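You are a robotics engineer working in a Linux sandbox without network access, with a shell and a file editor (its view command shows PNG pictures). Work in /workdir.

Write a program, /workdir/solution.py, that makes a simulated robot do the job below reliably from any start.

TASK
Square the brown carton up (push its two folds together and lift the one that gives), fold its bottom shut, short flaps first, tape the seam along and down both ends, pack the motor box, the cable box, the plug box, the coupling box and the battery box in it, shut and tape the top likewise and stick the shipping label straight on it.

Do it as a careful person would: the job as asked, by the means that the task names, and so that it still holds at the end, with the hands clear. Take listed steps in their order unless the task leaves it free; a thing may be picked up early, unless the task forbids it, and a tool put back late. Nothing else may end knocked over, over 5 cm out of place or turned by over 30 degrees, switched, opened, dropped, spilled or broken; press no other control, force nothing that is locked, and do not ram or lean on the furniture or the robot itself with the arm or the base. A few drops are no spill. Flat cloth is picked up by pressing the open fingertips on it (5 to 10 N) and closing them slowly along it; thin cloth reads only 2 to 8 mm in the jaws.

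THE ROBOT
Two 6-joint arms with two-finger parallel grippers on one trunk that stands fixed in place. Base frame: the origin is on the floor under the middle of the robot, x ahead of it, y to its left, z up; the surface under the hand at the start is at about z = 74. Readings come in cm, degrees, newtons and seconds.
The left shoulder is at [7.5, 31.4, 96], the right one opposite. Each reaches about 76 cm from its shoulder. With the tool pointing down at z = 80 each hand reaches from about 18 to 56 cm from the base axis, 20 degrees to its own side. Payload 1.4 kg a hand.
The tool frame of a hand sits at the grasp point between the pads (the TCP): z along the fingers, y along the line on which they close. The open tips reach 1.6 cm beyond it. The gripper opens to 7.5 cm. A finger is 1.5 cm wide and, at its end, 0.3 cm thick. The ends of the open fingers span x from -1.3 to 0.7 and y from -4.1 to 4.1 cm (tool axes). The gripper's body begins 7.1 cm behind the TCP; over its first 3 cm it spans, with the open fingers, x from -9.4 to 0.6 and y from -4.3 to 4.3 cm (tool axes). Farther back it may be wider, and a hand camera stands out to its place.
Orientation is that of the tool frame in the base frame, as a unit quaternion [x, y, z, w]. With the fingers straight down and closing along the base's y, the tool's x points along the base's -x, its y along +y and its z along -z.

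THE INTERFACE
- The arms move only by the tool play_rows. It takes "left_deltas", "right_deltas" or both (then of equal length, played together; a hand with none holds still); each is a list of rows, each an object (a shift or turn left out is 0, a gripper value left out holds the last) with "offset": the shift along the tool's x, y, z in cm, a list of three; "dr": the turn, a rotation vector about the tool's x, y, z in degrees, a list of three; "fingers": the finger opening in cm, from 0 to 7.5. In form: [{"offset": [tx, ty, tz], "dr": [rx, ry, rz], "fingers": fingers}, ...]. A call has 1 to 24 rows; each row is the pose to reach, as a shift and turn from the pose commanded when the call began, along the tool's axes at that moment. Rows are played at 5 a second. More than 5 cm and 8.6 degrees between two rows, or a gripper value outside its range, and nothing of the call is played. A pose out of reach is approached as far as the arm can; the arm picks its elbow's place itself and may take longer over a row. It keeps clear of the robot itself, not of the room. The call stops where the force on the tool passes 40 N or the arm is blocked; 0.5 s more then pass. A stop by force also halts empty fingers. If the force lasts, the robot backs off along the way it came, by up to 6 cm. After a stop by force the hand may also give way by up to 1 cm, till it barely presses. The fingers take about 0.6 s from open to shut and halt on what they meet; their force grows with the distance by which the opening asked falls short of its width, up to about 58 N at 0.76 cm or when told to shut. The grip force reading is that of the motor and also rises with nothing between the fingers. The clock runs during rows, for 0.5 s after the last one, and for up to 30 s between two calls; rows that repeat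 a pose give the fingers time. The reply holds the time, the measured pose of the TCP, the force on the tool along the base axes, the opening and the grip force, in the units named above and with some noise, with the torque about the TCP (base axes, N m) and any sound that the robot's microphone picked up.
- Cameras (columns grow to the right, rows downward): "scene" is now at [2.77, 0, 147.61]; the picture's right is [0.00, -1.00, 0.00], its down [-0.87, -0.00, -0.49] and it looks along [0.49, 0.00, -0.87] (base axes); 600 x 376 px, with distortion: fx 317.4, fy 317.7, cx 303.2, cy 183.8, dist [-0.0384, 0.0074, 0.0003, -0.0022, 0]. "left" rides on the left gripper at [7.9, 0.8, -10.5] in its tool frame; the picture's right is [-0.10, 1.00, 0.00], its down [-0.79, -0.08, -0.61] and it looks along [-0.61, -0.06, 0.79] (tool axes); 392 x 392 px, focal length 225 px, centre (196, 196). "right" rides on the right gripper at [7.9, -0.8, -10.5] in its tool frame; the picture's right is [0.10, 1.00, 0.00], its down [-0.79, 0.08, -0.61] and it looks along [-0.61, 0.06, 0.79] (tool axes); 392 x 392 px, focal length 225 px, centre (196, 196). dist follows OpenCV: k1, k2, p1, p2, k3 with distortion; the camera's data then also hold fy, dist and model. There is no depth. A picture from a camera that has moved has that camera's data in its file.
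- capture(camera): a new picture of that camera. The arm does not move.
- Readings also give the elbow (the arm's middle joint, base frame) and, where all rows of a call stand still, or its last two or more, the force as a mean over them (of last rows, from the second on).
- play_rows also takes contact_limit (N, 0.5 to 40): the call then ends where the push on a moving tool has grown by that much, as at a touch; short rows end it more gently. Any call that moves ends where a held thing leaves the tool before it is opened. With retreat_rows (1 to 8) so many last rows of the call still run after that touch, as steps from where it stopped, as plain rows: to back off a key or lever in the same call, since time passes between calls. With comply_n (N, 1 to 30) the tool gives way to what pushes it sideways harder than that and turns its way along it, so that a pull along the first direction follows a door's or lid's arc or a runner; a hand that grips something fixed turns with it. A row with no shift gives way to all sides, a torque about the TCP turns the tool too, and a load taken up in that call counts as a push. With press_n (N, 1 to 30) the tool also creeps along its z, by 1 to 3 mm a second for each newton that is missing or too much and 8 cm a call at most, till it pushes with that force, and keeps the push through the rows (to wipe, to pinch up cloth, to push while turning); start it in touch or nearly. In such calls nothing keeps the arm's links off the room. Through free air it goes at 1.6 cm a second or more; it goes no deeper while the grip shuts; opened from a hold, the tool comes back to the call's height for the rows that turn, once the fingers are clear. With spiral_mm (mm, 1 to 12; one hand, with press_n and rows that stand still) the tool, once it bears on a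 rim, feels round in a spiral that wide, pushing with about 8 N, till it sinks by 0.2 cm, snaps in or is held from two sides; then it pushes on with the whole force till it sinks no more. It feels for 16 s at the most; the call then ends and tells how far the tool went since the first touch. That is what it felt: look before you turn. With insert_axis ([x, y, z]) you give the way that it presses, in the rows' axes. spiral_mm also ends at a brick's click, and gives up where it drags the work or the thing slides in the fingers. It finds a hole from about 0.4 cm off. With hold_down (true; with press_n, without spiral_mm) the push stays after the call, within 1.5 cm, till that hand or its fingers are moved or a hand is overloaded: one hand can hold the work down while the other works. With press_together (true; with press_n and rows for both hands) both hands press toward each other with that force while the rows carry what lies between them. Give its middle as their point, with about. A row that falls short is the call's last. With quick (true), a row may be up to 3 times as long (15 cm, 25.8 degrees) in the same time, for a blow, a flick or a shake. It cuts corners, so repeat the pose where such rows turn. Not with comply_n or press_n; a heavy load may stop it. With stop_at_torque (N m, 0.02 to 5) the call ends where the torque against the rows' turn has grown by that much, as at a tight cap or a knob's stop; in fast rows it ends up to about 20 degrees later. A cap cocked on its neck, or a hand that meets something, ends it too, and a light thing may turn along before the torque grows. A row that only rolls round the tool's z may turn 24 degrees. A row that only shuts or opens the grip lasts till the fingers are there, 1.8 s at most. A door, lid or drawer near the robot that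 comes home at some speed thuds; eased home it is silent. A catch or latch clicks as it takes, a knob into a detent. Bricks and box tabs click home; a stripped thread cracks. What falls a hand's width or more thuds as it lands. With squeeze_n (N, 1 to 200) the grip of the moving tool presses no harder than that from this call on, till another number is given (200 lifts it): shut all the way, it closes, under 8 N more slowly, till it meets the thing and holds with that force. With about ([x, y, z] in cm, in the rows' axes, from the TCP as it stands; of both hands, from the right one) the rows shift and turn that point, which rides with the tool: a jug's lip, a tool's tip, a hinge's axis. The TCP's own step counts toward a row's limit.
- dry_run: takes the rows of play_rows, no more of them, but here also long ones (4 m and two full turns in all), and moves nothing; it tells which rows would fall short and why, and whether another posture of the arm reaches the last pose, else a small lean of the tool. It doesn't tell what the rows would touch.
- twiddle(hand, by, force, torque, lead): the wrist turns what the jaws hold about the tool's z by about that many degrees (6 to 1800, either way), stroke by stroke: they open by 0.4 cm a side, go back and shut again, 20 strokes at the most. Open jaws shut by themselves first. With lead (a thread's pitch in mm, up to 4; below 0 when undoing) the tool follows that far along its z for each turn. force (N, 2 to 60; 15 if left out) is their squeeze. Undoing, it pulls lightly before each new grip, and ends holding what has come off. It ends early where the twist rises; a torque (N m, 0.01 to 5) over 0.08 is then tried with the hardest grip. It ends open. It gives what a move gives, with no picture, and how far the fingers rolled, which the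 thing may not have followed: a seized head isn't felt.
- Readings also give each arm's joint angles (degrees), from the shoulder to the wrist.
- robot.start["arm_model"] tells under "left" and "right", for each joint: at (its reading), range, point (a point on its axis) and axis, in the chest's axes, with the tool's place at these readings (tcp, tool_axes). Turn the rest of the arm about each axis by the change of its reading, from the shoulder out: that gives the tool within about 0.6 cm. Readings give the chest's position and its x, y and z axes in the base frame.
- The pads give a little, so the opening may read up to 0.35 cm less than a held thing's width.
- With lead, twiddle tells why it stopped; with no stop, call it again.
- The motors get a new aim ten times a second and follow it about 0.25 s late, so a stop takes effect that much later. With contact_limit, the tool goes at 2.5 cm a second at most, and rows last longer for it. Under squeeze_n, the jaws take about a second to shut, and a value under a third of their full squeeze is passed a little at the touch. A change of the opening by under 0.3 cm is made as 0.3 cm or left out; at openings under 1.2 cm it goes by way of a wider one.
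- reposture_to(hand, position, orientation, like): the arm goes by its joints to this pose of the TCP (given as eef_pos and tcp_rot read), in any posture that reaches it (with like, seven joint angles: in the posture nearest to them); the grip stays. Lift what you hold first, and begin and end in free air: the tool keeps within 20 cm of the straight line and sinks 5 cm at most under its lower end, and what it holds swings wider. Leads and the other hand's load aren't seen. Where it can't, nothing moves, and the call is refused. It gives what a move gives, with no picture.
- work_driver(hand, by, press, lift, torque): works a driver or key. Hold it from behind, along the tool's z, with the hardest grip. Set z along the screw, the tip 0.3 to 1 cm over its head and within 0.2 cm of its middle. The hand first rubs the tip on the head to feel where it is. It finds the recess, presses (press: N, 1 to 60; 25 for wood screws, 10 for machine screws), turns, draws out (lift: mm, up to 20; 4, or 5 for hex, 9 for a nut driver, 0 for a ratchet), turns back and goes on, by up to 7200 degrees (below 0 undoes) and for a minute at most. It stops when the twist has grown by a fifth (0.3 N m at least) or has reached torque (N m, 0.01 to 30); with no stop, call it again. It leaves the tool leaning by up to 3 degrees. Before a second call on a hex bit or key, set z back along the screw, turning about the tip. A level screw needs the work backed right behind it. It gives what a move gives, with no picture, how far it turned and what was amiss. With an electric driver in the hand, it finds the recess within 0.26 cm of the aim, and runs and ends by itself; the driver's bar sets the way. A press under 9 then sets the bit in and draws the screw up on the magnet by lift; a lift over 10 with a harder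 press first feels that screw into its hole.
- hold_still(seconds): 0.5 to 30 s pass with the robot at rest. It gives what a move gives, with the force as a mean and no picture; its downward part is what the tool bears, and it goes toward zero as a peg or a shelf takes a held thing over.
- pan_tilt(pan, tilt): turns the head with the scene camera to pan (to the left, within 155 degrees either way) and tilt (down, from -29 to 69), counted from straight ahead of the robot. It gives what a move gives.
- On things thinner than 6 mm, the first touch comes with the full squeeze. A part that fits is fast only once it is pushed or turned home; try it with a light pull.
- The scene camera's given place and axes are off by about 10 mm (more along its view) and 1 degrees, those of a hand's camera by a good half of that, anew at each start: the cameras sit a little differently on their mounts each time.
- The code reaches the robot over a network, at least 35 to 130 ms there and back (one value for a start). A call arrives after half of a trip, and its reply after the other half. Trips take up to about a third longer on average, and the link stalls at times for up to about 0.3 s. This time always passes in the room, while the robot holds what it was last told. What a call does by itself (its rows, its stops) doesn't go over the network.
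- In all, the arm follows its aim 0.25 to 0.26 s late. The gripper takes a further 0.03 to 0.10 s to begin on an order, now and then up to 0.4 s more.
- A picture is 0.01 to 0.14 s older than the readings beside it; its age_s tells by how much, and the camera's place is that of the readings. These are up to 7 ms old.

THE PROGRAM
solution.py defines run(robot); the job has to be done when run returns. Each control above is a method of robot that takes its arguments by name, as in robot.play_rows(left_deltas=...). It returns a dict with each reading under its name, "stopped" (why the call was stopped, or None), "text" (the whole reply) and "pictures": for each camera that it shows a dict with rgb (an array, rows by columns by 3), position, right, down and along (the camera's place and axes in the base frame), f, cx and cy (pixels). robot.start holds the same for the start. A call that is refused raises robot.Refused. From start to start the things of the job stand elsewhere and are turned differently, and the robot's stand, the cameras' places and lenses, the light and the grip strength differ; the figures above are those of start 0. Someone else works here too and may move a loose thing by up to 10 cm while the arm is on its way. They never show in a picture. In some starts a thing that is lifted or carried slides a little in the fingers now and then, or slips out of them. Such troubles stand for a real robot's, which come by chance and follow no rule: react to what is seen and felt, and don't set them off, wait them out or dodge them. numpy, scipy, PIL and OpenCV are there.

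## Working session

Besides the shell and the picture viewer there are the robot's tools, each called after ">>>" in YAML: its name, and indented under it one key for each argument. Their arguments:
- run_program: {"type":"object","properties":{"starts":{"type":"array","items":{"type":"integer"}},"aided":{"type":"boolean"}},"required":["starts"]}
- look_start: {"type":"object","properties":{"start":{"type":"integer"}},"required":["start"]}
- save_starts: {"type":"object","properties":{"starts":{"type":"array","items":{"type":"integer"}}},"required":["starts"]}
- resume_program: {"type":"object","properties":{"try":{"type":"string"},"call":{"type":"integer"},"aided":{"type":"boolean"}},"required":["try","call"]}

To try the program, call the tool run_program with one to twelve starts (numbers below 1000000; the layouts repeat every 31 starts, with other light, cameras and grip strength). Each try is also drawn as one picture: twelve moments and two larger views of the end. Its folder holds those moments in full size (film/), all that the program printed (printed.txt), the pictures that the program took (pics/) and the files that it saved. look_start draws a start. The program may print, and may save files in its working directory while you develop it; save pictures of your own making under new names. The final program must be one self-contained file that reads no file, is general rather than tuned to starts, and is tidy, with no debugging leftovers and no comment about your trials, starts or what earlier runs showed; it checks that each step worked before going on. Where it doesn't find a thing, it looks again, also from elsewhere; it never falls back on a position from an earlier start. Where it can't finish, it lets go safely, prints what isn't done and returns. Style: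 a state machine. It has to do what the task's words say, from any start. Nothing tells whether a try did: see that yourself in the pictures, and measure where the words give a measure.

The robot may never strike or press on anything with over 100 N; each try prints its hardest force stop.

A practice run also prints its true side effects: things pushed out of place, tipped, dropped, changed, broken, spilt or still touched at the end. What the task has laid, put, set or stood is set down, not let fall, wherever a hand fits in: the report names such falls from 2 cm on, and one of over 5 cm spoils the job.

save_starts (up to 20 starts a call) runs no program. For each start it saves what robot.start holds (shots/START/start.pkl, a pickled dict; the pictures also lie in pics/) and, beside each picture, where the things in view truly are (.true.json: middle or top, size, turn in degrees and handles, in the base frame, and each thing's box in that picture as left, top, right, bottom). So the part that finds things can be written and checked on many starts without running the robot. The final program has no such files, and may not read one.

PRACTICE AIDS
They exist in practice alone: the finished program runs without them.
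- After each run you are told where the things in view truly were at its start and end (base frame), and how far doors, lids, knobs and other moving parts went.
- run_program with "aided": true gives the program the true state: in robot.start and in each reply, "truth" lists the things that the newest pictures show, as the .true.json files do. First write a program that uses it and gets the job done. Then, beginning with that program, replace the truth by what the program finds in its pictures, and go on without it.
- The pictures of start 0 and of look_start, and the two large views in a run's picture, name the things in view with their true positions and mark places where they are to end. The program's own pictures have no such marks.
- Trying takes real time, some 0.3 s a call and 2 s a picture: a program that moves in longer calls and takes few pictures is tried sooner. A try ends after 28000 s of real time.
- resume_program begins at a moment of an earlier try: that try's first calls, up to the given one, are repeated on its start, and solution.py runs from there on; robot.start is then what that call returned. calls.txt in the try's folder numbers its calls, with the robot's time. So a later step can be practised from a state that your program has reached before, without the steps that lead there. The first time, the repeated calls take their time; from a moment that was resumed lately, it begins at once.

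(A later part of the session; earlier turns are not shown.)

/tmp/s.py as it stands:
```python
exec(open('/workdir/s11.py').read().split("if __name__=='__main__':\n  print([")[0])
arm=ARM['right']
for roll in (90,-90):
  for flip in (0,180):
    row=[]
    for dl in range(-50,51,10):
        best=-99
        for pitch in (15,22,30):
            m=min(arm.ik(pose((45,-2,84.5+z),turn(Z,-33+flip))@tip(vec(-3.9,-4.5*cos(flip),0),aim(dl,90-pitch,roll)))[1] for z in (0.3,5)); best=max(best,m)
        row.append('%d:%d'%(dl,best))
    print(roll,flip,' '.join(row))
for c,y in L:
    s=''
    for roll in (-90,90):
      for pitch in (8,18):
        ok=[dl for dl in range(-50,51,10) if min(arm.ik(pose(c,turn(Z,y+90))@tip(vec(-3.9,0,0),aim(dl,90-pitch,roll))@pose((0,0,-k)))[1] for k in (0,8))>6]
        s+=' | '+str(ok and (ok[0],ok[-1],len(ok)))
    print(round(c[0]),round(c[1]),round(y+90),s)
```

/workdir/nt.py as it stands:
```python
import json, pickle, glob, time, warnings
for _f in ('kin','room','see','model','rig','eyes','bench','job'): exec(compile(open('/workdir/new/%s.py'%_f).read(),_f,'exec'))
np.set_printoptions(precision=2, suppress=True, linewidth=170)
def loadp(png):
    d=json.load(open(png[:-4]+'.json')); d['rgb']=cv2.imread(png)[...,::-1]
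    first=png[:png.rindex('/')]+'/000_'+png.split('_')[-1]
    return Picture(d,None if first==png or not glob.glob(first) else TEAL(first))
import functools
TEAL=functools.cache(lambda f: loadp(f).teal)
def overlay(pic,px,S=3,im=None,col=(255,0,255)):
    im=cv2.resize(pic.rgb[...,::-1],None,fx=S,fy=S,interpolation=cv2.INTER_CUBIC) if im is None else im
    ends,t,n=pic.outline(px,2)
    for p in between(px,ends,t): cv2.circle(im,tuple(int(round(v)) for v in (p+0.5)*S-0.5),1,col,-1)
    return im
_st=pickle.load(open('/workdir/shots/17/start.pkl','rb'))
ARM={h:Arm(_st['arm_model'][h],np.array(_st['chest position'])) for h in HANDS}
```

```bash
cd /workdir && sed -n 1,420p new/job.py
```

```text
def flap_path(C, flap, keys, angles, force, along=0):
    """Poses and pushes that fold a flap through these angles.

    keys give, for some angles, the fingertips' distance from the hinge and their heading, lean and roll."""
    out, distance, hinge = FLAPS[flap]
    poses, pushes = [], []
    for angle in angles:
        r, heading, lean, roll = (np.interp(angle, [key[0] for key in keys], column) for column in np.array(keys).T[1:])
        face = out * cos(angle) + Z * sin(angle)
        p = out * distance + Z * hinge + r * (Z * cos(angle) - out * sin(angle)) + 0.25 * face + along * X
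        poses.append(C @ tip(p, aim(heading, lean, roll)))
        pushes.append(-C[:3, :3] @ face * force * np.clip(angle / 20 + 0.15, 0, 1))
    return poses, pushes


def box_grip(size, lean, offset, heading=0):
    """The tool's pose in a box's frame."""
    depth = min(0.7 + 0.02 * lean, size[2] - 2.1)
    return pose(turn(Z, heading) @ vec(offset, 0, size[2] / 2 - depth), aim(heading, lean))


def box_grips(size, leans):
    """The grips that fit a box, each with its width."""
    return [(box_grip(size, lean, offset, 90 * k), size[1 - k % 2]) for k in range(4) if size[1 - k % 2] < 6.1
            for lean in leans for offset in {0, -max(size[k % 2] / 2 - 2.5, 0)}]


def gun_grip(lean, along, depth, heading):
    """The tool's pose in the gun's frame, on the handle, with the fingers leaning toward the nose."""
    R = turn(Y, -lean) @ aim(heading, 0)
    return pose(vec(along, HANDLE[1], 0) + R[:, 2] * depth, R)


class Job:
    """The state machine. A state is a method that does one step, checks it and gives the next state."""
    STATES = {"calibrate": "measure the cameras and the arms", "survey": "find the things",
              "stage_gun": "lay the tape gun ready", "clear": "make room for the carton", "slide": "slide the flat carton to its place",
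              "square": "square the carton up", "turn_over": "stand the carton bottom up", "true_up": "make its corners square",
              "bottom_short": "fold the bottom's short flaps", "bottom_long": "fold the bottom's long flaps", "tape_bottom": "tape the bottom",
              "turn_upright": "turn the carton upright", "pack": "pack the boxes",
              "top_short": "fold the top's short flaps", "top_long": "fold the top's long flaps", "tape_top": "tape the top",
              "label": "stick the label on", "rub_label": "rub the label down", "return_gun": "put the tape gun back"}
    TRIES = 6

    # Where the carton is worked on (x, y, yaw).
    OPENING, ACROSS, TAPING, PACKING, LABELLING = (41, 0, 2), (42, 0, -90), (45, -2, -33), (42.5, 0, -34), (48, 3, 25)
    TAPING_GRIP = gun_grip(15, -5.3, 1.2, 180)
    GUN_GRIPS = [gun_grip(lean, along, 0.6, heading) for lean, along, heading in
                 ((0, -6.5, 0), (0, -6.5, 180), (20, -6, 0), (-20, -7.5, 180), (35, -5.5, 0), (-33, -9, 180), (48, -5.5, 0), (-45, -12, 180))]

    # Corner angle, push, right tip below its fold, left tip up its wall, and the hands' leans.
    SQUARING = [(5, 9, 0, 0, 56, 0), (8, 14, 0, 0, 56, 0), (15, 19, 0, 0, 56, 0), (22, 9, 0, 0, 54, 0), (32, 6, 0, 0, 50, 0),
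                (45, 4, 0.5, 0, 46, 0), (60, 3, 1.5, 0, 44, 0), (75, 3, 2.5, 0, 40, 0), (80, 2, 2.5, 1.5, 38, 0), (90, 2, 2.5, 2, 40, 0),
                (105, 3, 3, 4, 52, 10), (120, 3, 3, 5, 62, 20), (137, 6, 3, 6, 68, 25), (120, 1, 3, 5, 62, 20), (100, 0, 3, 5, 62, 10)]

    # A box's place in the carton (x, y), its tilt toward the middle as it goes in, and the lean and offset of its grip.
    SLOTS = {"motor": (-3.6, 4.9, 17, 8, 4.1), "cable": (-4.7, -4.4, 15, 4, 3.6), "plug": (7.3, 5.1, 20, 33, -1.3),
             "coupling": (3.7, -3.5, 13, 20, 0), "battery": (8.4, -4.3, 20, 39, -0.7)}

    def __init__(self, robot):
        self.bench = Bench(robot)
        self.rig, self.eyes, self.room = self.bench.rig, self.bench.eyes, self.bench.room
        self.gun_home = self.gun_ready = None
        self.packed = []
        self.state, self.failures = "calibrate", collections.Counter()

    def run(self):
        while self.state != "done":
            self.step()
            if self.failures[self.state] >= self.TRIES:
                names = list(self.STATES)
                print("Not done:", "; ".join(self.STATES[name] for name in names[names.index(self.state):]))
                return
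        print("The carton is packed, taped and labelled.")

    def step(self):
        try:
            if self.bench.hold:
                self.bench.let_go()
            self.state = getattr(self, self.state)()
        except Trouble as trouble:
            print("Could not %s: %s." % (self.STATES[self.state], trouble))
            self.failures[self.state] += 1
            for _ in range(3):
                with contextlib.suppress(Trouble):
                    self.bench.let_go()
                    break

    # Making ready

    def calibrate(self):
        self.room.things["unknown"] = [block(pose((60, 0, TABLE + 4)), (90, 130, 8)), block(pose((80, 0, TABLE + 16)), (28, 130, 32))]
        self.rig.park()
        self.bench.note_carton(self.eyes.calibrate(), "lying")
        return "survey"

    def survey(self):
        self.eyes.surroundings(self.eyes.capture("scene"))
        self.bench.look("gun", "label", *BOXES)
        del self.room.things["unknown"]
        return "stage_gun"

    def site(self):
        """Balls that cover the room which the carton and the hands need until the carton stands."""
        frames, ways = self.sliding()
        sheet = np.array([(x, y, 2, 2.5) for x in np.linspace(-12.5, 12.5, 8) for y in np.linspace(-28.5, 12, 13)])
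        hands = [self.lane(paths[h], 0, h, 0.7) for paths in (ways, self.squaring(*self.OPENING, 0)[0]) for h in HANDS]
        return np.vstack([placed(F, sheet) for F in frames] + hands + [(*self.PACKING[:2], TABLE, 19)])

    def elbow_room(self, name, T, site):
        """The gap from a thing at T to the site, and its least gap to another thing or the table's edge."""
        blocks = self.bench.blocks(name, T)
        points = corners(blocks[:1] if name == "gun" else blocks)[0]
        balls = GUN_BALLS if name == "gun" else box_balls(self.eyes.size[name])
        others = leeway(placed(T, balls), self.room.blocks(("table", "trunk", "carton", name)))
        return leeway(site, blocks), min(others, min(map(self.eyes.inside_table, points)) + 1)

    def stage_gun(self):
        """Turn the gun so that the right hand can take it as it must for taping."""
        bench = self.bench
        bench.look("gun", "carton")
        site = self.site()

        def merit(G):
            free, apart = self.elbow_room("gun", G, site)
            if min(free, apart) < 0:
                return min(free, apart) - 200
            poses = [back(G @ grip, way) for grip in (self.GUN_GRIPS[0], self.TAPING_GRIP) for way in (0, 7)]
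            return self.rig.rate("right", poses, 5.5, ["gun"]) + 3 * min(free, 2) + 3 * min(apart, 4)
        self.gun_ready = max((flat(x, y, yaw, GUN_HEIGHT) for x in range(28, 53, 3) for y in range(-55, -30, 3) for yaw in range(35, 80, 10)), key=merit)
        self.move_gun(self.gun_ready, 3, 12)
        return "clear"

    def gun_way(self, goal):
        """How to take the gun, its grip then, and where to lay it: at its goal or, if no one grip serves both places, part of the way round.

        A far gun is taken with the fingers tilted about its handle, and turns with them as they shut."""
        def rate(T):
            return min(self.rig.rate("right", [T, back(T, 7)], 5.5, ["gun"]), 12)
        ways = [(rate(self.bench.place["gun"] @ taking) - 0.1 * i - abs(tilt) / 4, taking, grip) for i, grip in enumerate(self.GUN_GRIPS)
                for tilt in (0, -24, 24) for taking in [pose(HANDLE, turn(X, tilt)) @ pose(-HANDLE) @ grip]]
        stops = [flat(x, y, bearing(goal[:3, 0]) + off, GUN_HEIGHT) for off in (0, -40, 40, -80, 80, -120, 120) for x in (38, 44, 32) for y in (-45, -52, -38)]
        for G in [goal] + [G for G in stops if leeway(placed(G, GUN_BALLS), self.room.blocks(("table", "gun"))) > 1]:
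            for merit, taking, grip in sorted(ways, key=first, reverse=True):
                if merit > -6 and rate(G @ grip) > 3:
                    return taking, grip, G
        raise Trouble("the gun cannot be got at")

    def move_gun(self, goal, *tolerance):
        bench = self.bench
        for _ in range(4):
            bench.look("gun")
            if self.gun_home is not None and near(bench.place["gun"], goal, *tolerance):
                return
            taking, grip, stop = self.gun_way(goal)
            bench.pick("right", "gun", taking, 2.1, 200)
            bench.carry("right", "gun", grip, bench.hold[3])
            if self.gun_home is None:
                self.gun_home = bench.hold[3]
            bench.put(stop)
        raise Trouble("the gun does not lie as it is put")

    def clear(self):
        """Move the boxes that lie where the carton is made, or that it would cut off from the left arm."""
        bench = self.bench
        bench.look("carton")
        site = self.site()
        needed = [name for name in BOXES if self.elbow_room(name, bench.place[name], site)[0] < 0]
        far = [name for name in BOXES if self.distance(name) > 55 or bench.place[name][1, 3] < 22]
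        if self.rearrange({*needed, *far}, BOXES, site):
            self.failures["clear"] += 0.2
            return "clear"
        if needed:
            raise Trouble("the %s box cannot be got at" % needed[0])
        return "square" if self.laid_out() else "slide"

    def distance(self, name):
        return np.linalg.norm((self.bench.place[name][:3, 3] - self.rig.arm["left"].base)[:2])

    def rearrange(self, astray, loose, site):
        """Move one of the boxes astray, or a loose one that lies in the hand's lane to them. Tells whether there was a way to."""
        place, lanes, drawings = self.bench.place, {}, {}
        for name in sorted(astray, key=self.distance):
            grips = self.grips(name, [name]) or self.grips(name, BOXES)
            if grips:
                lanes[name] = self.lane([back(place[name] @ grips[0][0], way) for way in (0, 3.5, 7)], 7.5)
            elif drawing := self.drawing(name):
                path, route = drawings[name] = drawing
                lanes[name] = np.vstack([self.lane(path, 0)] + [placed(B, box_balls(self.eyes.size[name]), 1.2) for B in route[1:]])
        for name in sorted(loose, key=self.distance):
            others = [lane for other, lane in lanes.items() if other != name]
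            if name in astray or any(self.elbow_room(name, place[name], lane)[0] < 0 for lane in others):
                if self.restage(name, np.vstack([site] + others)):
                    return True
        for name, (path, route) in drawings.items():
            if leeway(lanes[name], self.room.blocks(("table", "trunk", "carton", name))) > -0.9:
                self.draw_in(name, path, route[-1])
                return True
        return any(self.restage(name, site) for name in sorted(astray, key=self.distance))

    def lane(self, path, opening, hand="left", swell=1.0):
        centres, radii = self.room.balls(hand, np.array([self.rig.solve(hand, T) for T in path]), opening)
        return np.vstack([np.column_stack([row, radii + swell]) for row in centres])

    def packing_grip(self, name, B):
        """How well a box at B can be taken as it must be for its slot when its turn comes, and its frame the better way round."""
        size, gone = self.eyes.size[name], list(BOXES)[:list(BOXES).index(name) + 1]
        grip = box_grip(size, *self.SLOTS[name][3:])
        frames = [B @ flat(0, 0, yaw, 0) for yaw in (0, 180)]
        rates = [self.rig.rate("left", [F @ grip, back(F @ grip, 7)], min(size[1] + 3.3, 7.5), gone) for F in frames]
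        return max(rates), frames[int(np.argmax(rates))], grip

    def rate_grip(self, B, grip, width, skip):
        T = B @ grip
        return self.rig.rate("left", [T, back(T, 7), up(back(T, 2), 3)], min(width + 3.3, 7.5), skip)

    def spare_reach(self, name, B):
        return max(self.rig.arm["left"].ik(B @ grip)[1] for grip, _ in box_grips(self.eyes.size[name], (15, 30, 40)))

    def grips(self, name, skip):
        """The grips with which a box can be taken where it lies, each with its width, the best first."""
        arm, B = self.rig.arm["left"], self.bench.place[name]
        farther = pose(1.5 * unit(B[:3, 3] - arm.base)) @ B
        grips = [grip for grip in box_grips(self.eyes.size[name], (-30, -15, 0, 15, 30, 40, 45)) if arm.ik(farther @ grip[0])[1] > 0]
        rated = [(self.rate_grip(B, *grip, skip), grip) for grip in grips]
        return [grip for rate, grip in sorted(rated, key=lambda r: 2 * np.linalg.norm(r[1][0][:2, 3]) - r[0]) if rate > 5]

    def restage(self, name, site):
        """Set a box down where it is out of the way and can be taken for packing. Tells whether there was a way to."""
        bench, base = self.bench, self.rig.arm["left"].base
        grips, spots = self.grips(name, [name])[:6], []
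        for r, angle, yaw in itertools.product(range(21, 55, 3), range(-8, 66, 6), range(-60, 91, 30)) if grips else ():
            S = box_pose((*(base + turn(Z, angle) @ (r * X))[:2], angle + yaw), self.eyes.size[name])
            free, apart = self.elbow_room(name, S, site)
            if free > 1.2 and apart > 1.5 and S[1, 3] > 24:
                rate = self.packing_grip(name, S)[0]
                spots.append((min(rate, 20) / 3 + min(apart, 5) + 0.5 * min(free, 3) - abs(yaw) / 45 - gap(bench.place[name], S)[0] / 25, rate, S))
        for _, rate, S in sorted(spots, key=lambda spot: -spot[0]):
            for (grip, width), yaw in itertools.product(grips, (0, 180)) if rate > 8 else ():
                if self.rate_grip(S @ flat(0, 0, yaw, 0), grip, width, [name]) > 8:
                    bench.pick("left", name, grip, width, 35)
                    bench.regauge((3, 25))
                    bench.put(S @ flat(0, 0, yaw, 0))
                    return True
        return False

    def route(self, name, veer, steps):
        """The poses of a box that is drawn toward the left arm, veering for the first steps, till it can be gripped or meets the carton."""
        route, points = [self.bench.place[name]], box_balls(self.eyes.size[name])[:, :3]
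        least = min(distances(apply(route[0], points), self.room.things["carton"]).min() - 0.1, 1.3)
        while len(route) < 3 or len(route) < 14 and self.spare_reach(name, route[-1]) < 16:
            heading = bearing(route[-1][:3, 3] - self.rig.arm["left"].base) + veer * (len(route) <= steps)
            B = pose(turn(Z, heading) @ X * -2) @ route[-1]
            if distances(apply(B, points), self.room.things["carton"]).min() < least:
                break
            route.append(B)
        return route

    def drawing(self, name):
        """How a finger hooked over its edge draws a far box nearer, or a box at the trunk away from it: the hand's poses and the box's."""
        rig, size, B = self.rig, self.eyes.size[name], self.bench.place[name]
        if self.distance(name) > 35:
            routes = [(self.route(name, veer, steps), veer) for veer, steps in [(0, 0), *itertools.product((-20, -40, -55), (2, 4, 7, 13))]]
            route, veer = max(routes, key=lambda r: min(self.spare_reach(name, r[0][-1]), 16) - len(r[0]) + r[1] / 30)
            behind, hands = bearing(B[:3, 3] - rig.arm["left"].base), [(45, 0), *itertools.product((55, 62, 68), (90, -90))]
        else:
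            route, veer = [pose(way * X) @ B for way in (0, 2, 4, 6)], 0
            behind, hands = 180, [(lean, roll) for lean in (35, 45, 55) for roll in (0, 180)]

        def hook(off, aside, lean, roll):
            d = turn(Z, behind + off) @ X
            start, run = aside * np.cross(Z, d) @ B[:3, :2], d @ B[:3, :2]
            edge = ((vec(*size[:2]) / 2 - start * np.sign(run)) / (np.abs(run) + 1e-6)).min()
            p = aside * np.cross(Z, d) + d * (edge + 0.7) + Z * (size[2] / 2 - 0.7 * cos(lean) / sin(lean))
            points = [B[:3, 3] + 3 * Z - d, B[:3, 3] + Z] + [T[:3, 3] for T in route] + [route[-1][:3, 3] + 4 * Z]
            path = [tip(p + point, aim(behind + off, lean, roll)) for point in points]
            rates = [min(rig.rate("left", path, 0, skip), 14) for skip in (BOXES, [name])]
            return rates[0] > 2, rates[0] + 0.3 * rates[1] - 2 * abs(aside) - lean / 5 - abs(off - veer / 2) / 10, path
        fit, _, path = max((hook(off, aside, *hand) for off in (0, -15, 15, -30) for aside in (0, -1, 1, -1.8, 1.8) for hand in hands),
                           key=lambda hook: hook[:2])
        return (path, route) if fit and len(route) > 1 else None

    def draw_in(self, name, path, goal):
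        bench, rig = self.bench, self.rig
        before = bench.place[name]
        rig.reach({"left": path[0]}, {"left": 0})
        bench.confirm("left", name)
        path = [bench.place[name] @ inv(before) @ T for T in path]
        rig.follow({"left": path[1:2]})
        rig.settle("left")
        rig.follow({"left": path[2:]}, step=1, push={"left": [-3 * Z] * (len(path) - 3) + [NONE]})
        bench.note(name, goal)

    # Making the carton

    def laid_out(self):
        return self.bench.carton[3] > 10 or near(flat(*self.bench.carton[:3]), flat(*self.OPENING), 2.5, 6)

    def sliding(self):
        """The frames of the flat carton on the way to its place, and the poses of the hands that lead it by its folds."""
        frames = [blend(flat(*self.bench.carton[:3]), flat(*self.OPENING), t) for t in np.linspace(0, 1, 4)]
        keys = [(frames[0], 2, 5), (frames[0], 2, 1.2), (frames[0], 2, 0.1), *((F, 0, 0.1) for F in frames), (frames[-1], 1, 0.2), (frames[-1], 2, 4)]

        def way(h, along, pitch):
            R = turn(Y, -pitch) @ aim(0, 0)
            path = [F @ tip((along, SIDE[h] * (20.9 + clear) - 8.5, z + 0.7 * abs(sin(pitch))), R) for F, clear, z in keys]
            return min(self.rig.rate(h, path, 0, ["table", "carton", "gun", *BOXES]), 16) - abs(pitch) / 3 - abs(along) / 4, path
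        options = [{h: max((way(h, along, pitch) for pitch in range(-20, 31, 10)), key=first) for h in HANDS} for along in (0, -8, 8)]
        ways = max(options, key=lambda ways: min(map(first, ways.values())))
        return frames, {h: ways[h][1] for h in HANDS}

    def slide(self):
        """Bring the flat carton to where both hands lie right for squaring it."""
        bench, rig = self.bench, self.rig
        frames, ways = self.sliding()
        self.failures["slide"] += 0.5
        bench.approach({h: ways[h][0] for h in HANDS}, dict.fromkeys(HANDS, 0))
        rig.follow({h: ways[h][1:2] for h in HANDS})
        rig.settle(*HANDS)
        pushes = {h: [-3 * Z] + [-5 * SIDE[h] * F[:3, 1] - 2.5 * Z for F in frames] + [NONE] * 2 for h in HANDS}
        rig.follow({h: ways[h][2:] for h in HANDS}, step=0.7, deg=2, push=pushes)
        bench.note_carton((*self.OPENING, bench.carton[3]))
        return "clear"

    def squaring(self, x, y, yaw, corner):
        """Poses and pushes for the hands that open the carton and bend it past square.

        The left fingertip is planted on the table and the carton is pushed up to it: any higher, it would press the fold shut."""
        F = flat(x, y, yaw) @ pose(0.9 * Y)
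        keys = [key for key in self.SQUARING if key[0] > corner + 2 or key[0] > 90]
        poses, pushes = ({h: [] for h in HANDS} for _ in range(2))
        for angle, force, depth, rise, *leans in [(corner if corner > 10 else 0, 4, *keys[0][2:])] + keys:
            r = 17 - depth * (angle > 90)
            left = vec(0, 12.3 - rise * cos(angle), 0.1 + rise * sin(angle))
            right = vec(0, -11.8 - r * cos(angle) - 0.15 * depth, max(r * sin(angle) - depth * (angle <= 90) - 0.3, 0.1))
            push = F[:3, :3] @ unit(right - left) * force
            poses["left"].append(F @ tip(left, aim(-90, leans[0], -90)))
            poses["right"].append(F @ tip(right, aim(90, leans[1], 90)))
            pushes["left"].append(push - np.interp(angle, (22, 60), (7, 2)) * (rise == 0) * Z)
            pushes["right"].append(-push - 2 * (angle == 0) * Z)
        for h in HANDS:
            out, (wide, down) = F[:3, 1] * SIDE[h], (0, 7) if h == "left" and corner < 70 else (2.4, 1.5)
            poses[h] = [pose(wide * out + z * Z) @ poses[h][0] for z in (5, 1.2, 0)] + poses[h] + [pose(7 * out + 2 * Z) @ poses[h][-1]]
            pushes[h] = [NONE, NONE, -down * Z] + pushes[h] + [NONE]
        return poses, pushes

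    def square(self):
        """Push the folds together, lift the right one, and bend the walls past square so that they stay."""
        bench, rig = self.bench, self.rig
        bench.look("carton")
        if not self.laid_out():
            return "clear"
        poses, pushes = self.squaring(*bench.carton)

        def go(part, step=1.2):
            """Gives the distance between the fingertips."""
            rig.follow({h: poses[h][part] for h in HANDS}, step=step, deg=4, push={h: pushes[h][part] for h in HANDS}, most_give=20)
            return np.linalg.norm(apply(rig.now["left"], TIP) - apply(rig.now["right"], TIP))
        bench.approach({h: poses[h][0] for h in HANDS}, dict.fromkeys(HANDS, 0))
        go(slice(1, 2))
        rig.settle(*HANDS)
        span = go(slice(2, 4), 0.35)
        if bench.carton[3] < 10:
            if rig.lag("left")[2] > 0.6 or span - go(slice(4, -10), 0.7) < 1.3:
                go(slice(3, 1, -1))
                raise Trouble("its folds do not give")
            go(slice(-10, -3))
        else:
            go(slice(4, -3))
        rig.wait(3)
        go(slice(-3, None))
        bench.note_carton((*bench.carton[:3], 87))
        bench.look("carton")
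        if not 78 < bench.carton[3] < 102:
            raise Trouble("its corners stand at %.0f degrees" % bench.carton[3])
        return "turn_over"

    def clamping(self, half, stations, cant=0.0):
        """Poses and pushes that lead the carton between the backs of two fingers, and how well the arms can take them.

        A station gives the point midway between the fingers, the direction of the left one from there, and their spin about that line.
        Canted, each finger touches with one corner of its tip, so that the carton is free to swing. A steeper finger would slip."""
        start, stop = stations[0], stations[-1]
        weight = sum(WEIGHT[name] for name in self.packed)
        squeeze, lift = 8 + 0.4 * weight, 0.45 * weight
        keys = ([(start[0] + 3 * Z, *start[1:], 3, 0, 0), (*start, 1.5, 0, 0), (*start, 0, 0, 0), (*start, 0, squeeze, 0)]
                + [(*station, 0, squeeze, lift) for station in stations[1:-1]] + [(*stop, 0, squeeze, 0), (*stop, 0.3, 0, 0), (*stop, 4, 0, 0)])

        def way(h, angle):
            poses, pushes = [], []
            for p, line, spin, clear, inward, upward in keys:
                out = SIDE[h] * line
                R = turn(line, angle + spin) @ tool(np.cross(line, Z) * cos(31) - out * sin(31), -Z - cant * out)
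                poses.append(tip(p + out * (half + clear) - 0.55 * np.sign(cant) * R[:, 0], R))
                pushes.append(upward * Z - inward * out)
            return self.rig.rate(h, poses, 0, ["carton", *self.packed]), poses, pushes
        ways = {h: max((way(h, angle) for angle in range(0, 160, 5)), key=first) for h in HANDS}
        return min(w[0] for w in ways.values()), ways

    def clamp(self, rate, ways, detour=()):
        """Lead the carton along a way. Where it has not come down at the end, the hands go on through the detour's shifts from there."""
        rig = self.rig
        if rate < -15:
            raise Trouble("the hands cannot get at the carton's sides")

        def go(part, step, shifts=(NONE,)):
            poses = {h: [pose(shift) @ T for shift in shifts for T in ways[h][1][part]] for h in HANDS}
            rig.follow(poses, step=step, deg=2, push={h: ways[h][2][part] for h in HANDS})
            rig.wait(1.5)
        self.bench.approach({h: ways[h][1][0] for h in HANDS}, dict.fromkeys(HANDS, 0))
        rig.follow({h: ways[h][1][1:2] for h in HANDS})
        rig.settle(*HANDS)
        go(slice(2, 6), 0.5)
        go(slice(6, -2), 0.6)
        if detour and np.mean([np.linalg.norm(rig.lag(h)) for h in HANDS]) > 1.5:
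            go(slice(-3, -2), 0.6, detour)
        go(slice(-2, None), 1.5)
```

```bash
cd /workdir && sed -n 420,776p new/job.py
```

```text
    def swing(self, half, start, stop, foot, ahead, sense=1):
        """Lift the carton off its middle, so that its weight swings it over, and tip it down over the edge that hangs lowest.

        start and stop are stations. That edge ends foot behind the point held; it is first put down farther ahead than that.
        A carton that has swung too far is lifted again and tipped down the other way."""
        way, height = sense * np.cross(stop[1], Z), stop[0][2] - TABLE
        arc = [(ahead - foot + foot * cos(t) - height * sin(t), foot * sin(t) + height * (cos(t) - 1) + 0.1)
               for t in np.linspace(bearing((height, foot)) - 3, 0, 6)]
        arc = [(0, 21.5 - height), (arc[0][0], 21.5 - height), *arc, (0, 0)]
        stations = [(p, *start[1:]) for p in np.linspace(start[0], stop[0] + Z * arc[0][1], 3)]
        stations += [(stop[0] + way * x + Z * z, *stop[1:]) for x, z in arc[1:]]
        self.clamp(*self.clamping(half, stations, 0.2), [Z * z - way * x for x, z in arc])

    def move_carton(self, place, skew=15):
        """Bring the standing carton to its place, held by its long or its short walls as the arms can, and give its frame.

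        Lifted, it also loses a skew. After a failure it is placed more exactly."""
        bench = self.bench

        def plan(C, E, half, line, share):
            frames = [C] + [up(blend(C, E, t), 0.4) for t in np.linspace(0, 1, 5)] + [E]
            clamping = self.clamping(half, [(apply(F, 2 * Z), F[:3, :3] @ line, 0) for F in frames])
            return clamping[0] + 30 * share * (clamping[0] > 0), clamping, E
        for ease in (0.6 if self.failures[self.state] >= 1 and self.state != "pack" else 1, 1, 1.2, 1.4, 1.6):
            C, D = bench.look("carton"), standing(place, bench.stance)
            if near(C, D, 1.5 * ease, 5 * ease) and abs(bench.carton[3] - 90) < skew * ease:
                return C
            holds = (8.9, turn(Z, 90 - bench.carton[3]) @ Y), (12.3, -X)
            _, clamping, E = max((plan(C, blend(C, D, share), *hold, share) for share in (1, 0.75, 0.5) for hold in holds), key=first)
            self.clamp(*clamping)
            bench.note_carton((*E[:2, 3], bearing(E[:3, 0]), 90, *bench.carton[4:]))
        raise Trouble("the carton does not come to its place")

    def turn_over(self):
        """The left finger takes hold a little lower than the right, so that their squeeze props the carton open."""
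        bench = self.bench
        C = bench.look("carton")
        if bench.stance == "lying":
            sense, stop = np.sign(C[0, 2]), vec(*self.ACROSS[:2], MIDDLE["bottom up"] + 2.8)
            self.swing(12.4, (apply(C, -2.6 * Z), sense * unit(C[:3, 0] - 0.02 * Z), 0), (stop, Y, 0), 8.7, 0, sense)
            bench.note_carton((*self.ACROSS, 90, *OPEN), "bottom up")
        if bench.toppled(self.ACROSS):
            raise Trouble("it has fallen over")
        return "bottom_short"

    def true_up(self):
        """Take a standing carton that has sheared by its short flaps, and bend its walls past square once more."""
        bench, rig = self.bench, self.rig
        bench.look("carton")
        self.failures["true_up"] += 1
        start, past = bench.carton[:4], 90 + 42 * np.sign(90 - bench.carton[3])
        keys = [start * (1 - t) + vec(*self.ACROSS[:2], past - 180, past) * t for t in np.linspace(0, 1, 6)] + [vec(*self.ACROSS, 90)]

        def way(h, lean):
            path = [pose(apply(standing(key, bench.stance), (-12.05 * SIDE[h], 0, 10)), aim(key[2] + 180 - key[3], lean)) for key in keys]
            path = [up(path[0], 7), path[0], *(up(T, 0.6) for T in path[1:]), path[-1], up(path[-1], 7)]
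            return rig.rate(h, path, 4, ["carton"]), path
        paths = {h: max((way(h, lean) for lean in range(20, 61, 5)), key=first)[1] for h in HANDS}

        def go(part, opening):
            rig.follow({h: paths[h][part] for h in HANDS}, step=0.8, deg=3)
            for h in HANDS:
                rig.grip(h, opening, 6, squeeze_n=200)
        bench.approach({h: paths[h][0] for h in HANDS}, dict.fromkeys(HANDS, 4))
        go(slice(1, 2), 0)
        go(slice(2, -3), 0)
        go(slice(-3, -1), 4)
        go(slice(-1, None), 4)
        bench.note_carton((*keys[-1], *bench.carton[4:]))
        return "bottom_short"

    def fold(self, C, work, angles, force):
        """Lead flaps through these angles; work gives each hand's flap, its keys and the place along it."""
        paths = {h: flap_path(C, flap, keys, angles, force, along) for h, (flap, keys, along) in work.items()}
        self.rig.follow({h: path[0] for h, path in paths.items()}, step=1.1 if force else 2, push={h: path[1] for h, path in paths.items()})

    def before_flaps(self, C, work):
        """Bring the fingers to the outside of standing flaps."""
        goals = {h: pose(3 * C[:3, :3] @ FLAPS[flap][0]) @ flap_path(C, flap, keys, [-3], 0, along)[0][0] for h, (flap, keys, along) in work.items()}
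        self.bench.approach(goals, dict.fromkeys(work, 0))

    def check_folded(self, work, most=2.5):
        for h, (flap, _, _) in work.items():
            if np.linalg.norm(self.rig.lag(h)) > most:
                raise Trouble("the %s flap does not give" % flap)

    def crease(self, C, work, angle, force, rest):
        """Fold two flaps that face each other to this angle, hold them so that the creases set, and let them come back to rest."""
        self.before_flaps(C, work)
        self.fold(C, work, np.linspace(-3, angle, 12), force)
        self.check_folded(work)
        self.rig.wait(4)
        self.leave_flaps(C, work, angle, rest)

    def leave_flaps(self, C, work, angle, rest):
        self.fold(C, work, np.linspace(angle, rest - 25, 5), 0)
        self.rig.follow({h: [up(back(self.rig.aimed(h), 3), 1.5)] for h in work})
        self.bench.note_flaps(**{flap: rest for flap, _, _ in work.values()})

    def bottom_short(self):
        """The fingers begin with their backs, which grip: between their slippery ends the carton would fold up again."""
        self.bench.look("carton")
        if abs(self.bench.carton[3] - 90) > 8 and max(self.bench.carton[5::2]) < 25 and self.failures["true_up"] < 3:
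            return "true_up"
        C = self.move_carton(self.ACROSS, 5.5)
        keys = np.array([(0, 7.3, 36, 50, -41), (20, 7.3, 48, 36, -23), (40, 7, 67, 26, 0), (95, 5.5, 0, 33, 0), (150, 5.5, 0, 15, 0)])
        self.crease(C, {"left": ("near", keys, 0), "right": ("far", keys * (1, 1, -1, 1, -1) + (0, 0, 180, 0, 0), 0)}, 154, 3, 92)
        return "bottom_long"

    def bottom_long(self):
        C = self.move_carton(self.TAPING)
        work = {h: (h, [(0, 7, heading, 60, 0), (90, 7, heading, 42, 0)], 0) for h, heading in (("left", -50), ("right", 90))}
        self.crease(C, work, 92, 5, 54)
        return "tape_bottom"

    def tape(self):
        """Run the gun up the far end, along the seam and down the near end, while the left hand holds the flaps and the carton."""
        bench, rig = self.bench, self.rig
        if self.failures[self.state]:
            with contextlib.suppress(Trouble):
                return self.check_tape()
        self.move_gun(self.gun_ready, 3, 12)
        self.move_carton(self.TAPING)
        bench.pick("right", "gun", self.TAPING_GRIP, 2.1, 200)
        top, drift = up(bench.frame(), LID), np.zeros(3)

        def gun_at(x, z, pitch):
            R = np.column_stack([vec(-cos(pitch), 0, -sin(pitch)), vec(sin(pitch), 0, -cos(pitch)), -Y])
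            return top @ pose(vec(x, 0, z) - drift - R @ ROLLER, R) @ bench.hold[2]

        def roll(*keys):
            """A key gives the roller's place along the seam and over the top, the gun's pitch, and the push along and up. Gives the height reached."""
            rig.follow({"right": [gun_at(*key[:3]) for key in keys]}, step=1, deg=3,
                       push={"right": [top[:3, :3] @ vec(key[3], 0, key[4]) for key in keys]})
            _, aside, height = apply(inv(top) @ rig.now["right"], rig.point["right"])
            drift[1] = np.clip(drift[1] + 0.6 * aside, -1, 1)
            return height

        def left_at(x, y, z, heading, lean):
            return top @ tip((x, y, z), aim(heading, lean))
        rig.travel({"right": pose((-10, -18, 7)) @ gun_at(17, -4, 92)})
        bench.approach({"right": gun_at(17, -4, 92), "left": left_at(-7, 0, 8, 0, 35)}, {"left": 7.5})
        bench.regauge((2, 10))
        rig.follow({"left": [left_at(-7, 0, z, 0, 35) for z in (4, 0.1, 0)]}, step=1, push={"left": [NONE, -8 * Z, -14 * Z]})
        if rig.lag("left")[2] > 1.5:
            raise Trouble("the flaps do not lie flat")
        bench.note_flaps(**dict(zip(FLAPS, SHUT)))
        roll((15, -5.3, 92, 0, 0))
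        rig.settle("right")
        roll((13.6, -5.3, 92, 0, 0), (13.5, -5.3, 92, -7, 0), (13.5, -1.7, 92, -7, 0.7))
        roll((13.5, -1.5, 92, -1.5, 0.7), (13.4, 1.2, 93, -1, 0.7), (12, 1.6, 95, -0.5, 0))
        if abs(roll((11.7, 1.15, 96, -0.5, -7), (8, 1.15, 100, -1, -8), (3, 1.15, 100, -1, -8)) - 1.15) > 1.5:
            raise Trouble("the roller does not run on the seam")
        rig.follow({"left": [left_at(-7, 0, 0, 0, 35), left_at(-8.5, 1, 4, 0, 38), left_at(-8.5, 14, 7, 0, 38)]}, step=2, fingers={"left": 7.5})
        roll((-4, 1.15, 120, -1, -8))
        roll((-10.5, 1.15, 148, -1, -7))
        rig.travel({"left": left_at(0.5, 7, 4, -62, 62)}, {"left": 0})
        rig.follow({"left": [left_at(1, 3, z, -65, 62) for z in (1.5, 0.2, 0)]}, step=1, push={"left": [NONE, NONE, -14 * Z]})
        roll((-11.5, 1.15, 150, -1, -6))
        if not any(roll((-13, 0.8, 150, -0.7 * pull, -3)) < 0.6 for pull in range(1, 7)):
            raise Trouble("the roller does not come over the edge")
        roll((-13.7, -1.2, 150, 0.5, -1), (-13.5, -1.6, 150, 7, -0.5))
        roll((-13.5, -5.1, 150, 8, -0.7))
        roll((-13.5, -5.1, 150, 0, 0), (-16.5, -5, 144, 0, 0))
        rig.follow({"right": [pose(-3 * top[:3, 1]) @ gun_at(-22.3, -4, 121)]}, step=1, deg=3)
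        rig.follow({"left": [left_at(1, 3, 0, -65, 62), left_at(0.5, 7, 5, -62, 62)]})
        rig.park("left")
        bench.put(self.gun_ready)
        self.check_tape()

    def check_tape(self):
        bench, eyes = self.bench, self.eyes
        top = up(bench.look("carton"), LID)
        if not eyes.taped(eyes.capture("scene"), apply(top, np.outer(range(-10, 11, 2), X)), top[:3, 1]):
            raise Trouble("the tape does not cover the whole seam")
        bench.note_flaps(**dict(zip(FLAPS, SHUT)))
        for hand, end in (("left", "near"), ("right", "far")):
            out, distance, _ = FLAPS[end]
            points = apply(top, [out * (distance + 0.2) - depth * Z for depth in (1.3, 2.5, 3.7)])
            if not any(eyes.taped(pic, points, top[:3, 1]) for pic in eyes.views(hand, points[1], 3, top[:3, :3] @ out)):
                raise Trouble("there is no tape down the %s end" % end)

    def tape_bottom(self):
        self.tape()
        return "turn_upright"

    def turn_upright(self):
        bench = self.bench
        C = bench.look("carton")
        D = standing(self.PACKING, "upright")
        self.swing(8.9, (apply(C, (-2.6, 0, -3.2)), C[:3, 1], 0), (apply(D, (2.6, 0, 3.2)), D[:3, 1], 30), 14.8, 3)
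        bench.note_carton((*self.PACKING, 90, *OPEN), "upright")
        bench.look("carton")
        return "pack"

    # Packing and closing

    def way_in(self, slot, grip, opening):
        """Poses of the hand, from over the carton down to a slot, that keep it and the box clear of walls and flaps."""
        arm, C = self.rig.arm["left"], self.bench.frame()
        gaps = self.rig.gauge("left", opening)
        moves = list(itertools.product((-1.5, 0, 1.5), (-1.5, 0, 1.5), (-8, -4, 0, 4), (-5, 0, 5)))
        path = [up(slot @ grip, 2.5), up(slot @ grip, 5)]
        for _ in range(6):
            T = path[-1]
            poses = [pose(T[:3, 3] + C[:3, :3] @ vec(x, y, 2.8), turn(C[:3, 1], pitch) @ turn(C[:3, 0], side) @ T[:3, :3]) for x, y, pitch, side in moves]
            Q, margins = zip(*(arm.ik(T) for T in poses))
            merit = np.minimum(np.minimum(gaps(np.array(Q)).min((1, 2)), np.array(margins) / 6), 2.5) - np.abs(moves) @ (0.03, 0.03, 0.01, 0.01)
            path.append(poses[int(np.argmax(merit))])
        return path[::-1]

    def pack(self):
        """Put the next box in."""
        bench, rig = self.bench, self.rig
        name = next(name for name in BOXES if name not in self.packed)
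        C = self.move_carton(self.PACKING)
        if name not in bench.seen:
            bench.look(name)
        if np.all(np.abs(apply(inv(C), bench.place[name][:3, 3])[:2]) < (12, 8.5)):
            return self.note_packed(name, bench.place.pop(name))
        rate, bench.place[name], grip = self.packing_grip(name, bench.place[name])
        if rate < 6:
            if not self.rearrange([name], BOXES.keys() - self.packed, np.array([(*self.PACKING[:2], TABLE, 21)])):
                raise Trouble("the %s box cannot be got at" % name)
            self.failures["pack"] += 0.2
            return "pack"
        size, (x, y, tilt, _, _) = self.eyes.size[name], self.SLOTS[name]
        edge = vec(0, -np.sign(y) * size[1] / 2, -size[2] / 2)
        slot = pose((x, y + edge[1], FLOOR), turn(X, tilt * np.sign(y))) @ pose(-edge)
        bench.pick("left", name, grip, size[1], 35)
        bench.approach({"left": self.way_in(C @ slot, grip, size[1])[0]}, {})
        path = self.way_in(C @ slot, bench.regauge((1.3, 14)), size[1])
        try:
            rig.follow({"left": path[:-1]})
            rig.settle("left")
            bench.lower(C @ slot)
        finally:
            rig.follow({"left": [T for T in path[::-1] if T[2, 3] > rig.now["left"][2, 3]] or path[:1]}, step=2)
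        return self.note_packed(name, C @ pose((x, y, FLOOR + size[2] / 2)))

    def note_packed(self, name, B):
        self.packed.append(name)
        self.room.things[name] = [block(B, self.eyes.size[name])]
        return "pack" if len(self.packed) < len(BOXES) else "top_short"

    def top_short(self):
        C = self.move_carton(self.PACKING)
        work = {"left": ("near", [(0, 6.5, 0, 60, 0), (80, 6, 0, 45, 0), (118, 6, 0, 35, 0)], 0),
                "right": ("far", [(0, 7, 105, 40, 90), (60, 6, 105, 20, 90), (118, 6, 105, 10, 90)], 0)}
        self.crease(C, work, 116, 3.5, 69)
        return "top_long"

    def top_long(self):
        """The left hand holds both short flaps down, with its fingertips and its camera's housing, till the right flap lies over them."""
        bench, rig = self.bench, self.rig
        C = bench.look("carton")
        right, left = ({h: (h, [(0, 7.5, heading, 65, 0), (90, 7, heading, 45, 0)], along)} for h, heading, along in (("right", 90, 5), ("left", -50, -1)))

        def brace(z, y=3.6):
            return C @ tip((7.8, y, z), aim(0, 49, 5))
        bench.approach({"left": brace(12.7)}, {"left": 0})
        rig.carry("left", point=vec(3, 0, -3))
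        rig.follow({"left": [brace(8.7)]}, step=1)
        rig.settle("left")
        rig.follow({"left": [brace(4.7), brace(2.5), brace(2.5)]}, step=1, push={"left": [-3 * Z, -9 * Z, -13 * Z]})
        self.before_flaps(C, right)
        self.fold(C, right, (-3, 8, 20, 35, 48, 60), 7.5)
        self.check_folded(right)
        rig.follow({"left": [brace(3.7), brace(8.7), brace(14.7, 6.6)]})
        rig.carry("left")
        self.fold(C, right, (70, 80, 90), 7)
        rig.press({"right": -12 * Z})
        bench.note_flaps(right=90, far=90, near=90)
        self.before_flaps(C, left)
        self.fold(C, left, (-3, 8, 20, 35, 50, 65, 80, 91), 7.5)
        self.check_folded(left)
        rig.press(dict.fromkeys(HANDS, -10 * Z))
        rig.wait(3)
        self.leave_flaps(C, {**left, **right}, 91, 52)
        return "tape_top"

    def tape_top(self):
        self.tape()
        return "label"

    def stuck_label(self):
        """The pose of the label in the frame of the carton's top, if it lies there."""
        top = up(self.bench.look("carton"), LID)
        guesses = [(*apply(top, (x, y, 0))[:2], bearing(top[:3, 0])) for x in (0, -3, 3) for y in (-3.7, 0)]
        L = self.eyes.label(self.eyes.capture("scene"), guesses, height=top[2, 3])
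        return None if L is None else inv(top) @ L

    def rub(self, top, *points, force=5):
        """Stroke the label with the left fingertips through these points (x, y, z on the carton's top), pressing where z is 0."""
        self.rig.follow({"left": [top @ tip(p, aim(-90, 42)) for p in points]}, step=1.2, push={"left": [-force * Z * (p[2] == 0) for p in points]})

    def label(self):
        """Draw the label off its feeder by its free end, lay it beside the seam and tack its far half down."""
        bench, rig = self.bench, self.rig
        if self.failures["label"] and self.stuck_label() is not None:
            return "rub_label"
        self.move_carton(self.LABELLING)
        bench.look("carton", "label")

        def grip(heading, roll):
            return tip((-3.7, 0, 0.2), aim(heading, 68, roll))

        def taking(*hold):
            return [bench.place["label"] @ pose((-way, 0, 0.8 * rise)) @ grip(*hold) for way, rise in ((5, 1), (0, 0), (2, 2), (8, 8))]

        def laying(heading, roll):
            points = (-3, 9), (-3, 4.5), (-3.6, 2.5), (-3.9, 0.8), (-6, 1), (-9, 1.5), (-9, 4)
            return [bench.frame() @ tip((x, -3.7, LID + z), aim(heading, 72, roll)) for x, z in points]
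        hold = max(itertools.product(range(-20, 25, 5), (-90, 90)),
                   key=lambda hold: rig.rate("right", taking(*hold) + laying(*hold), 0, ["label", "carton"]) - 0.5 * abs(hold[0]))
        bench.pick("right", "label", grip(*hold), 0, 200, vec(-5, 0, 0.8))
        rig.follow({"right": taking(*hold)[2:]}, step=1)
        rig.carry("right", [(0, 0, z, 4) for z in (4, 8)])
        try:
            bench.approach({"right": laying(*hold)[0]}, {})
        except Trouble:
            bench.look("carton")
            rig.reach({"right": laying(*hold)[0]})
        path, top = laying(*hold), up(bench.frame(), LID)
        rig.follow({"right": path[1:4]}, step=0.7)
        rig.carry("right")
        rig.travel({"left": top @ tip((4.5, -3.7, 4), aim(-90, 42))}, {"left": 0})
        self.rub(top, (4.5, -3.7, 0.5), (4.5, -3.7, 0), (0.5, -3.7, 0), force=6)
        rig.grip("right", 1.2)
        rig.follow({"right": path[4:]}, step=0.8)
        self.rub(top, (0.5, -3.7, 0.01), (0.5, -3.7, 3))
        if self.stuck_label() is None:
            raise Trouble("it is not to be seen on the carton")
        return "rub_label"

    def rub_label(self):
        L = self.stuck_label()
        if L is None:
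            raise Trouble("it is not to be seen on the carton")
        top = up(self.bench.frame(), LID)
        x, y = L[:2, 3]
        self.bench.approach({"left": top @ tip((x, y, 4), aim(-90, 42))}, {"left": 0})
        for aside, end in itertools.product((0, -2.6, 2.6), (-5, 5)):
            self.rub(top, (x, y + aside, 1.5), (x, y + aside, 0), (x + end, y + aside, 0), (x + end, y + aside, 1.5))
        L = self.stuck_label()
        if L is None or abs(bearing(L[:3, 0])) > 8 or np.any(np.abs(corners([block(L, LABEL)])[0, :, :2]) > (12.6, 9.3)):
            print("The label does not lie straight on the carton's top.")
        return "return_gun"

    def return_gun(self):
        self.move_gun(self.gun_home, 2.5, 15)
        return "done"


def run(robot):
    Job(robot).run()
```

```bash
cd /workdir && cat ck.py ed.py; ls runs | tail -30
```

```text
"""load a checkpointed Job offline: job = load('095_start34', 'tape_bottom')"""
from nt import *
import io, glob
def jobs(run):
    class U(pickle.Unpickler):
        def persistent_load(s, k): return None if k == 'robot' else globals()[k]
    out = []
    with open(glob.glob('runs/%s*/log3.pkl' % run)[0], 'rb') as f:
        while True:
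            try: k, n, data = pickle.load(f)
            except EOFError: return out
            out.append((n, U(io.BytesIO(data)).load()))
def load(run, state, i=0): return [j for n, j in jobs(run) if j.state == state or n == state][i]
def sub(f,a,b):
    f='/workdir/new/%s.py'%f; s=open(f).read(); assert s.count(a)==1,(f,a,s.count(a)); open(f,'w').write(s.replace(a,b))
def cut(f,a,b,new):
    f='/workdir/new/%s.py'%f; s=open(f).read(); assert s.count(a)==1,(f,a,s.count(a)); i=s.index(a); j=s.index(b,i+1) if b else len(s); open(f,'w').write(s[:i]+new+s[j:])
136_start43
136_start78
137_start40
138_start62
138_start63
138_start64
138_start65
138_start66
138_start67
138_start68
138_start69
138_start70
138_start78
139_start78
140_start78
141_start67
142_start78
143_start66
143_start71
143_start72
143_start73
143_start74
143_start75
143_start76
143_start77
143_start79
143_start80
143_start81
144_start76
145_start81
```

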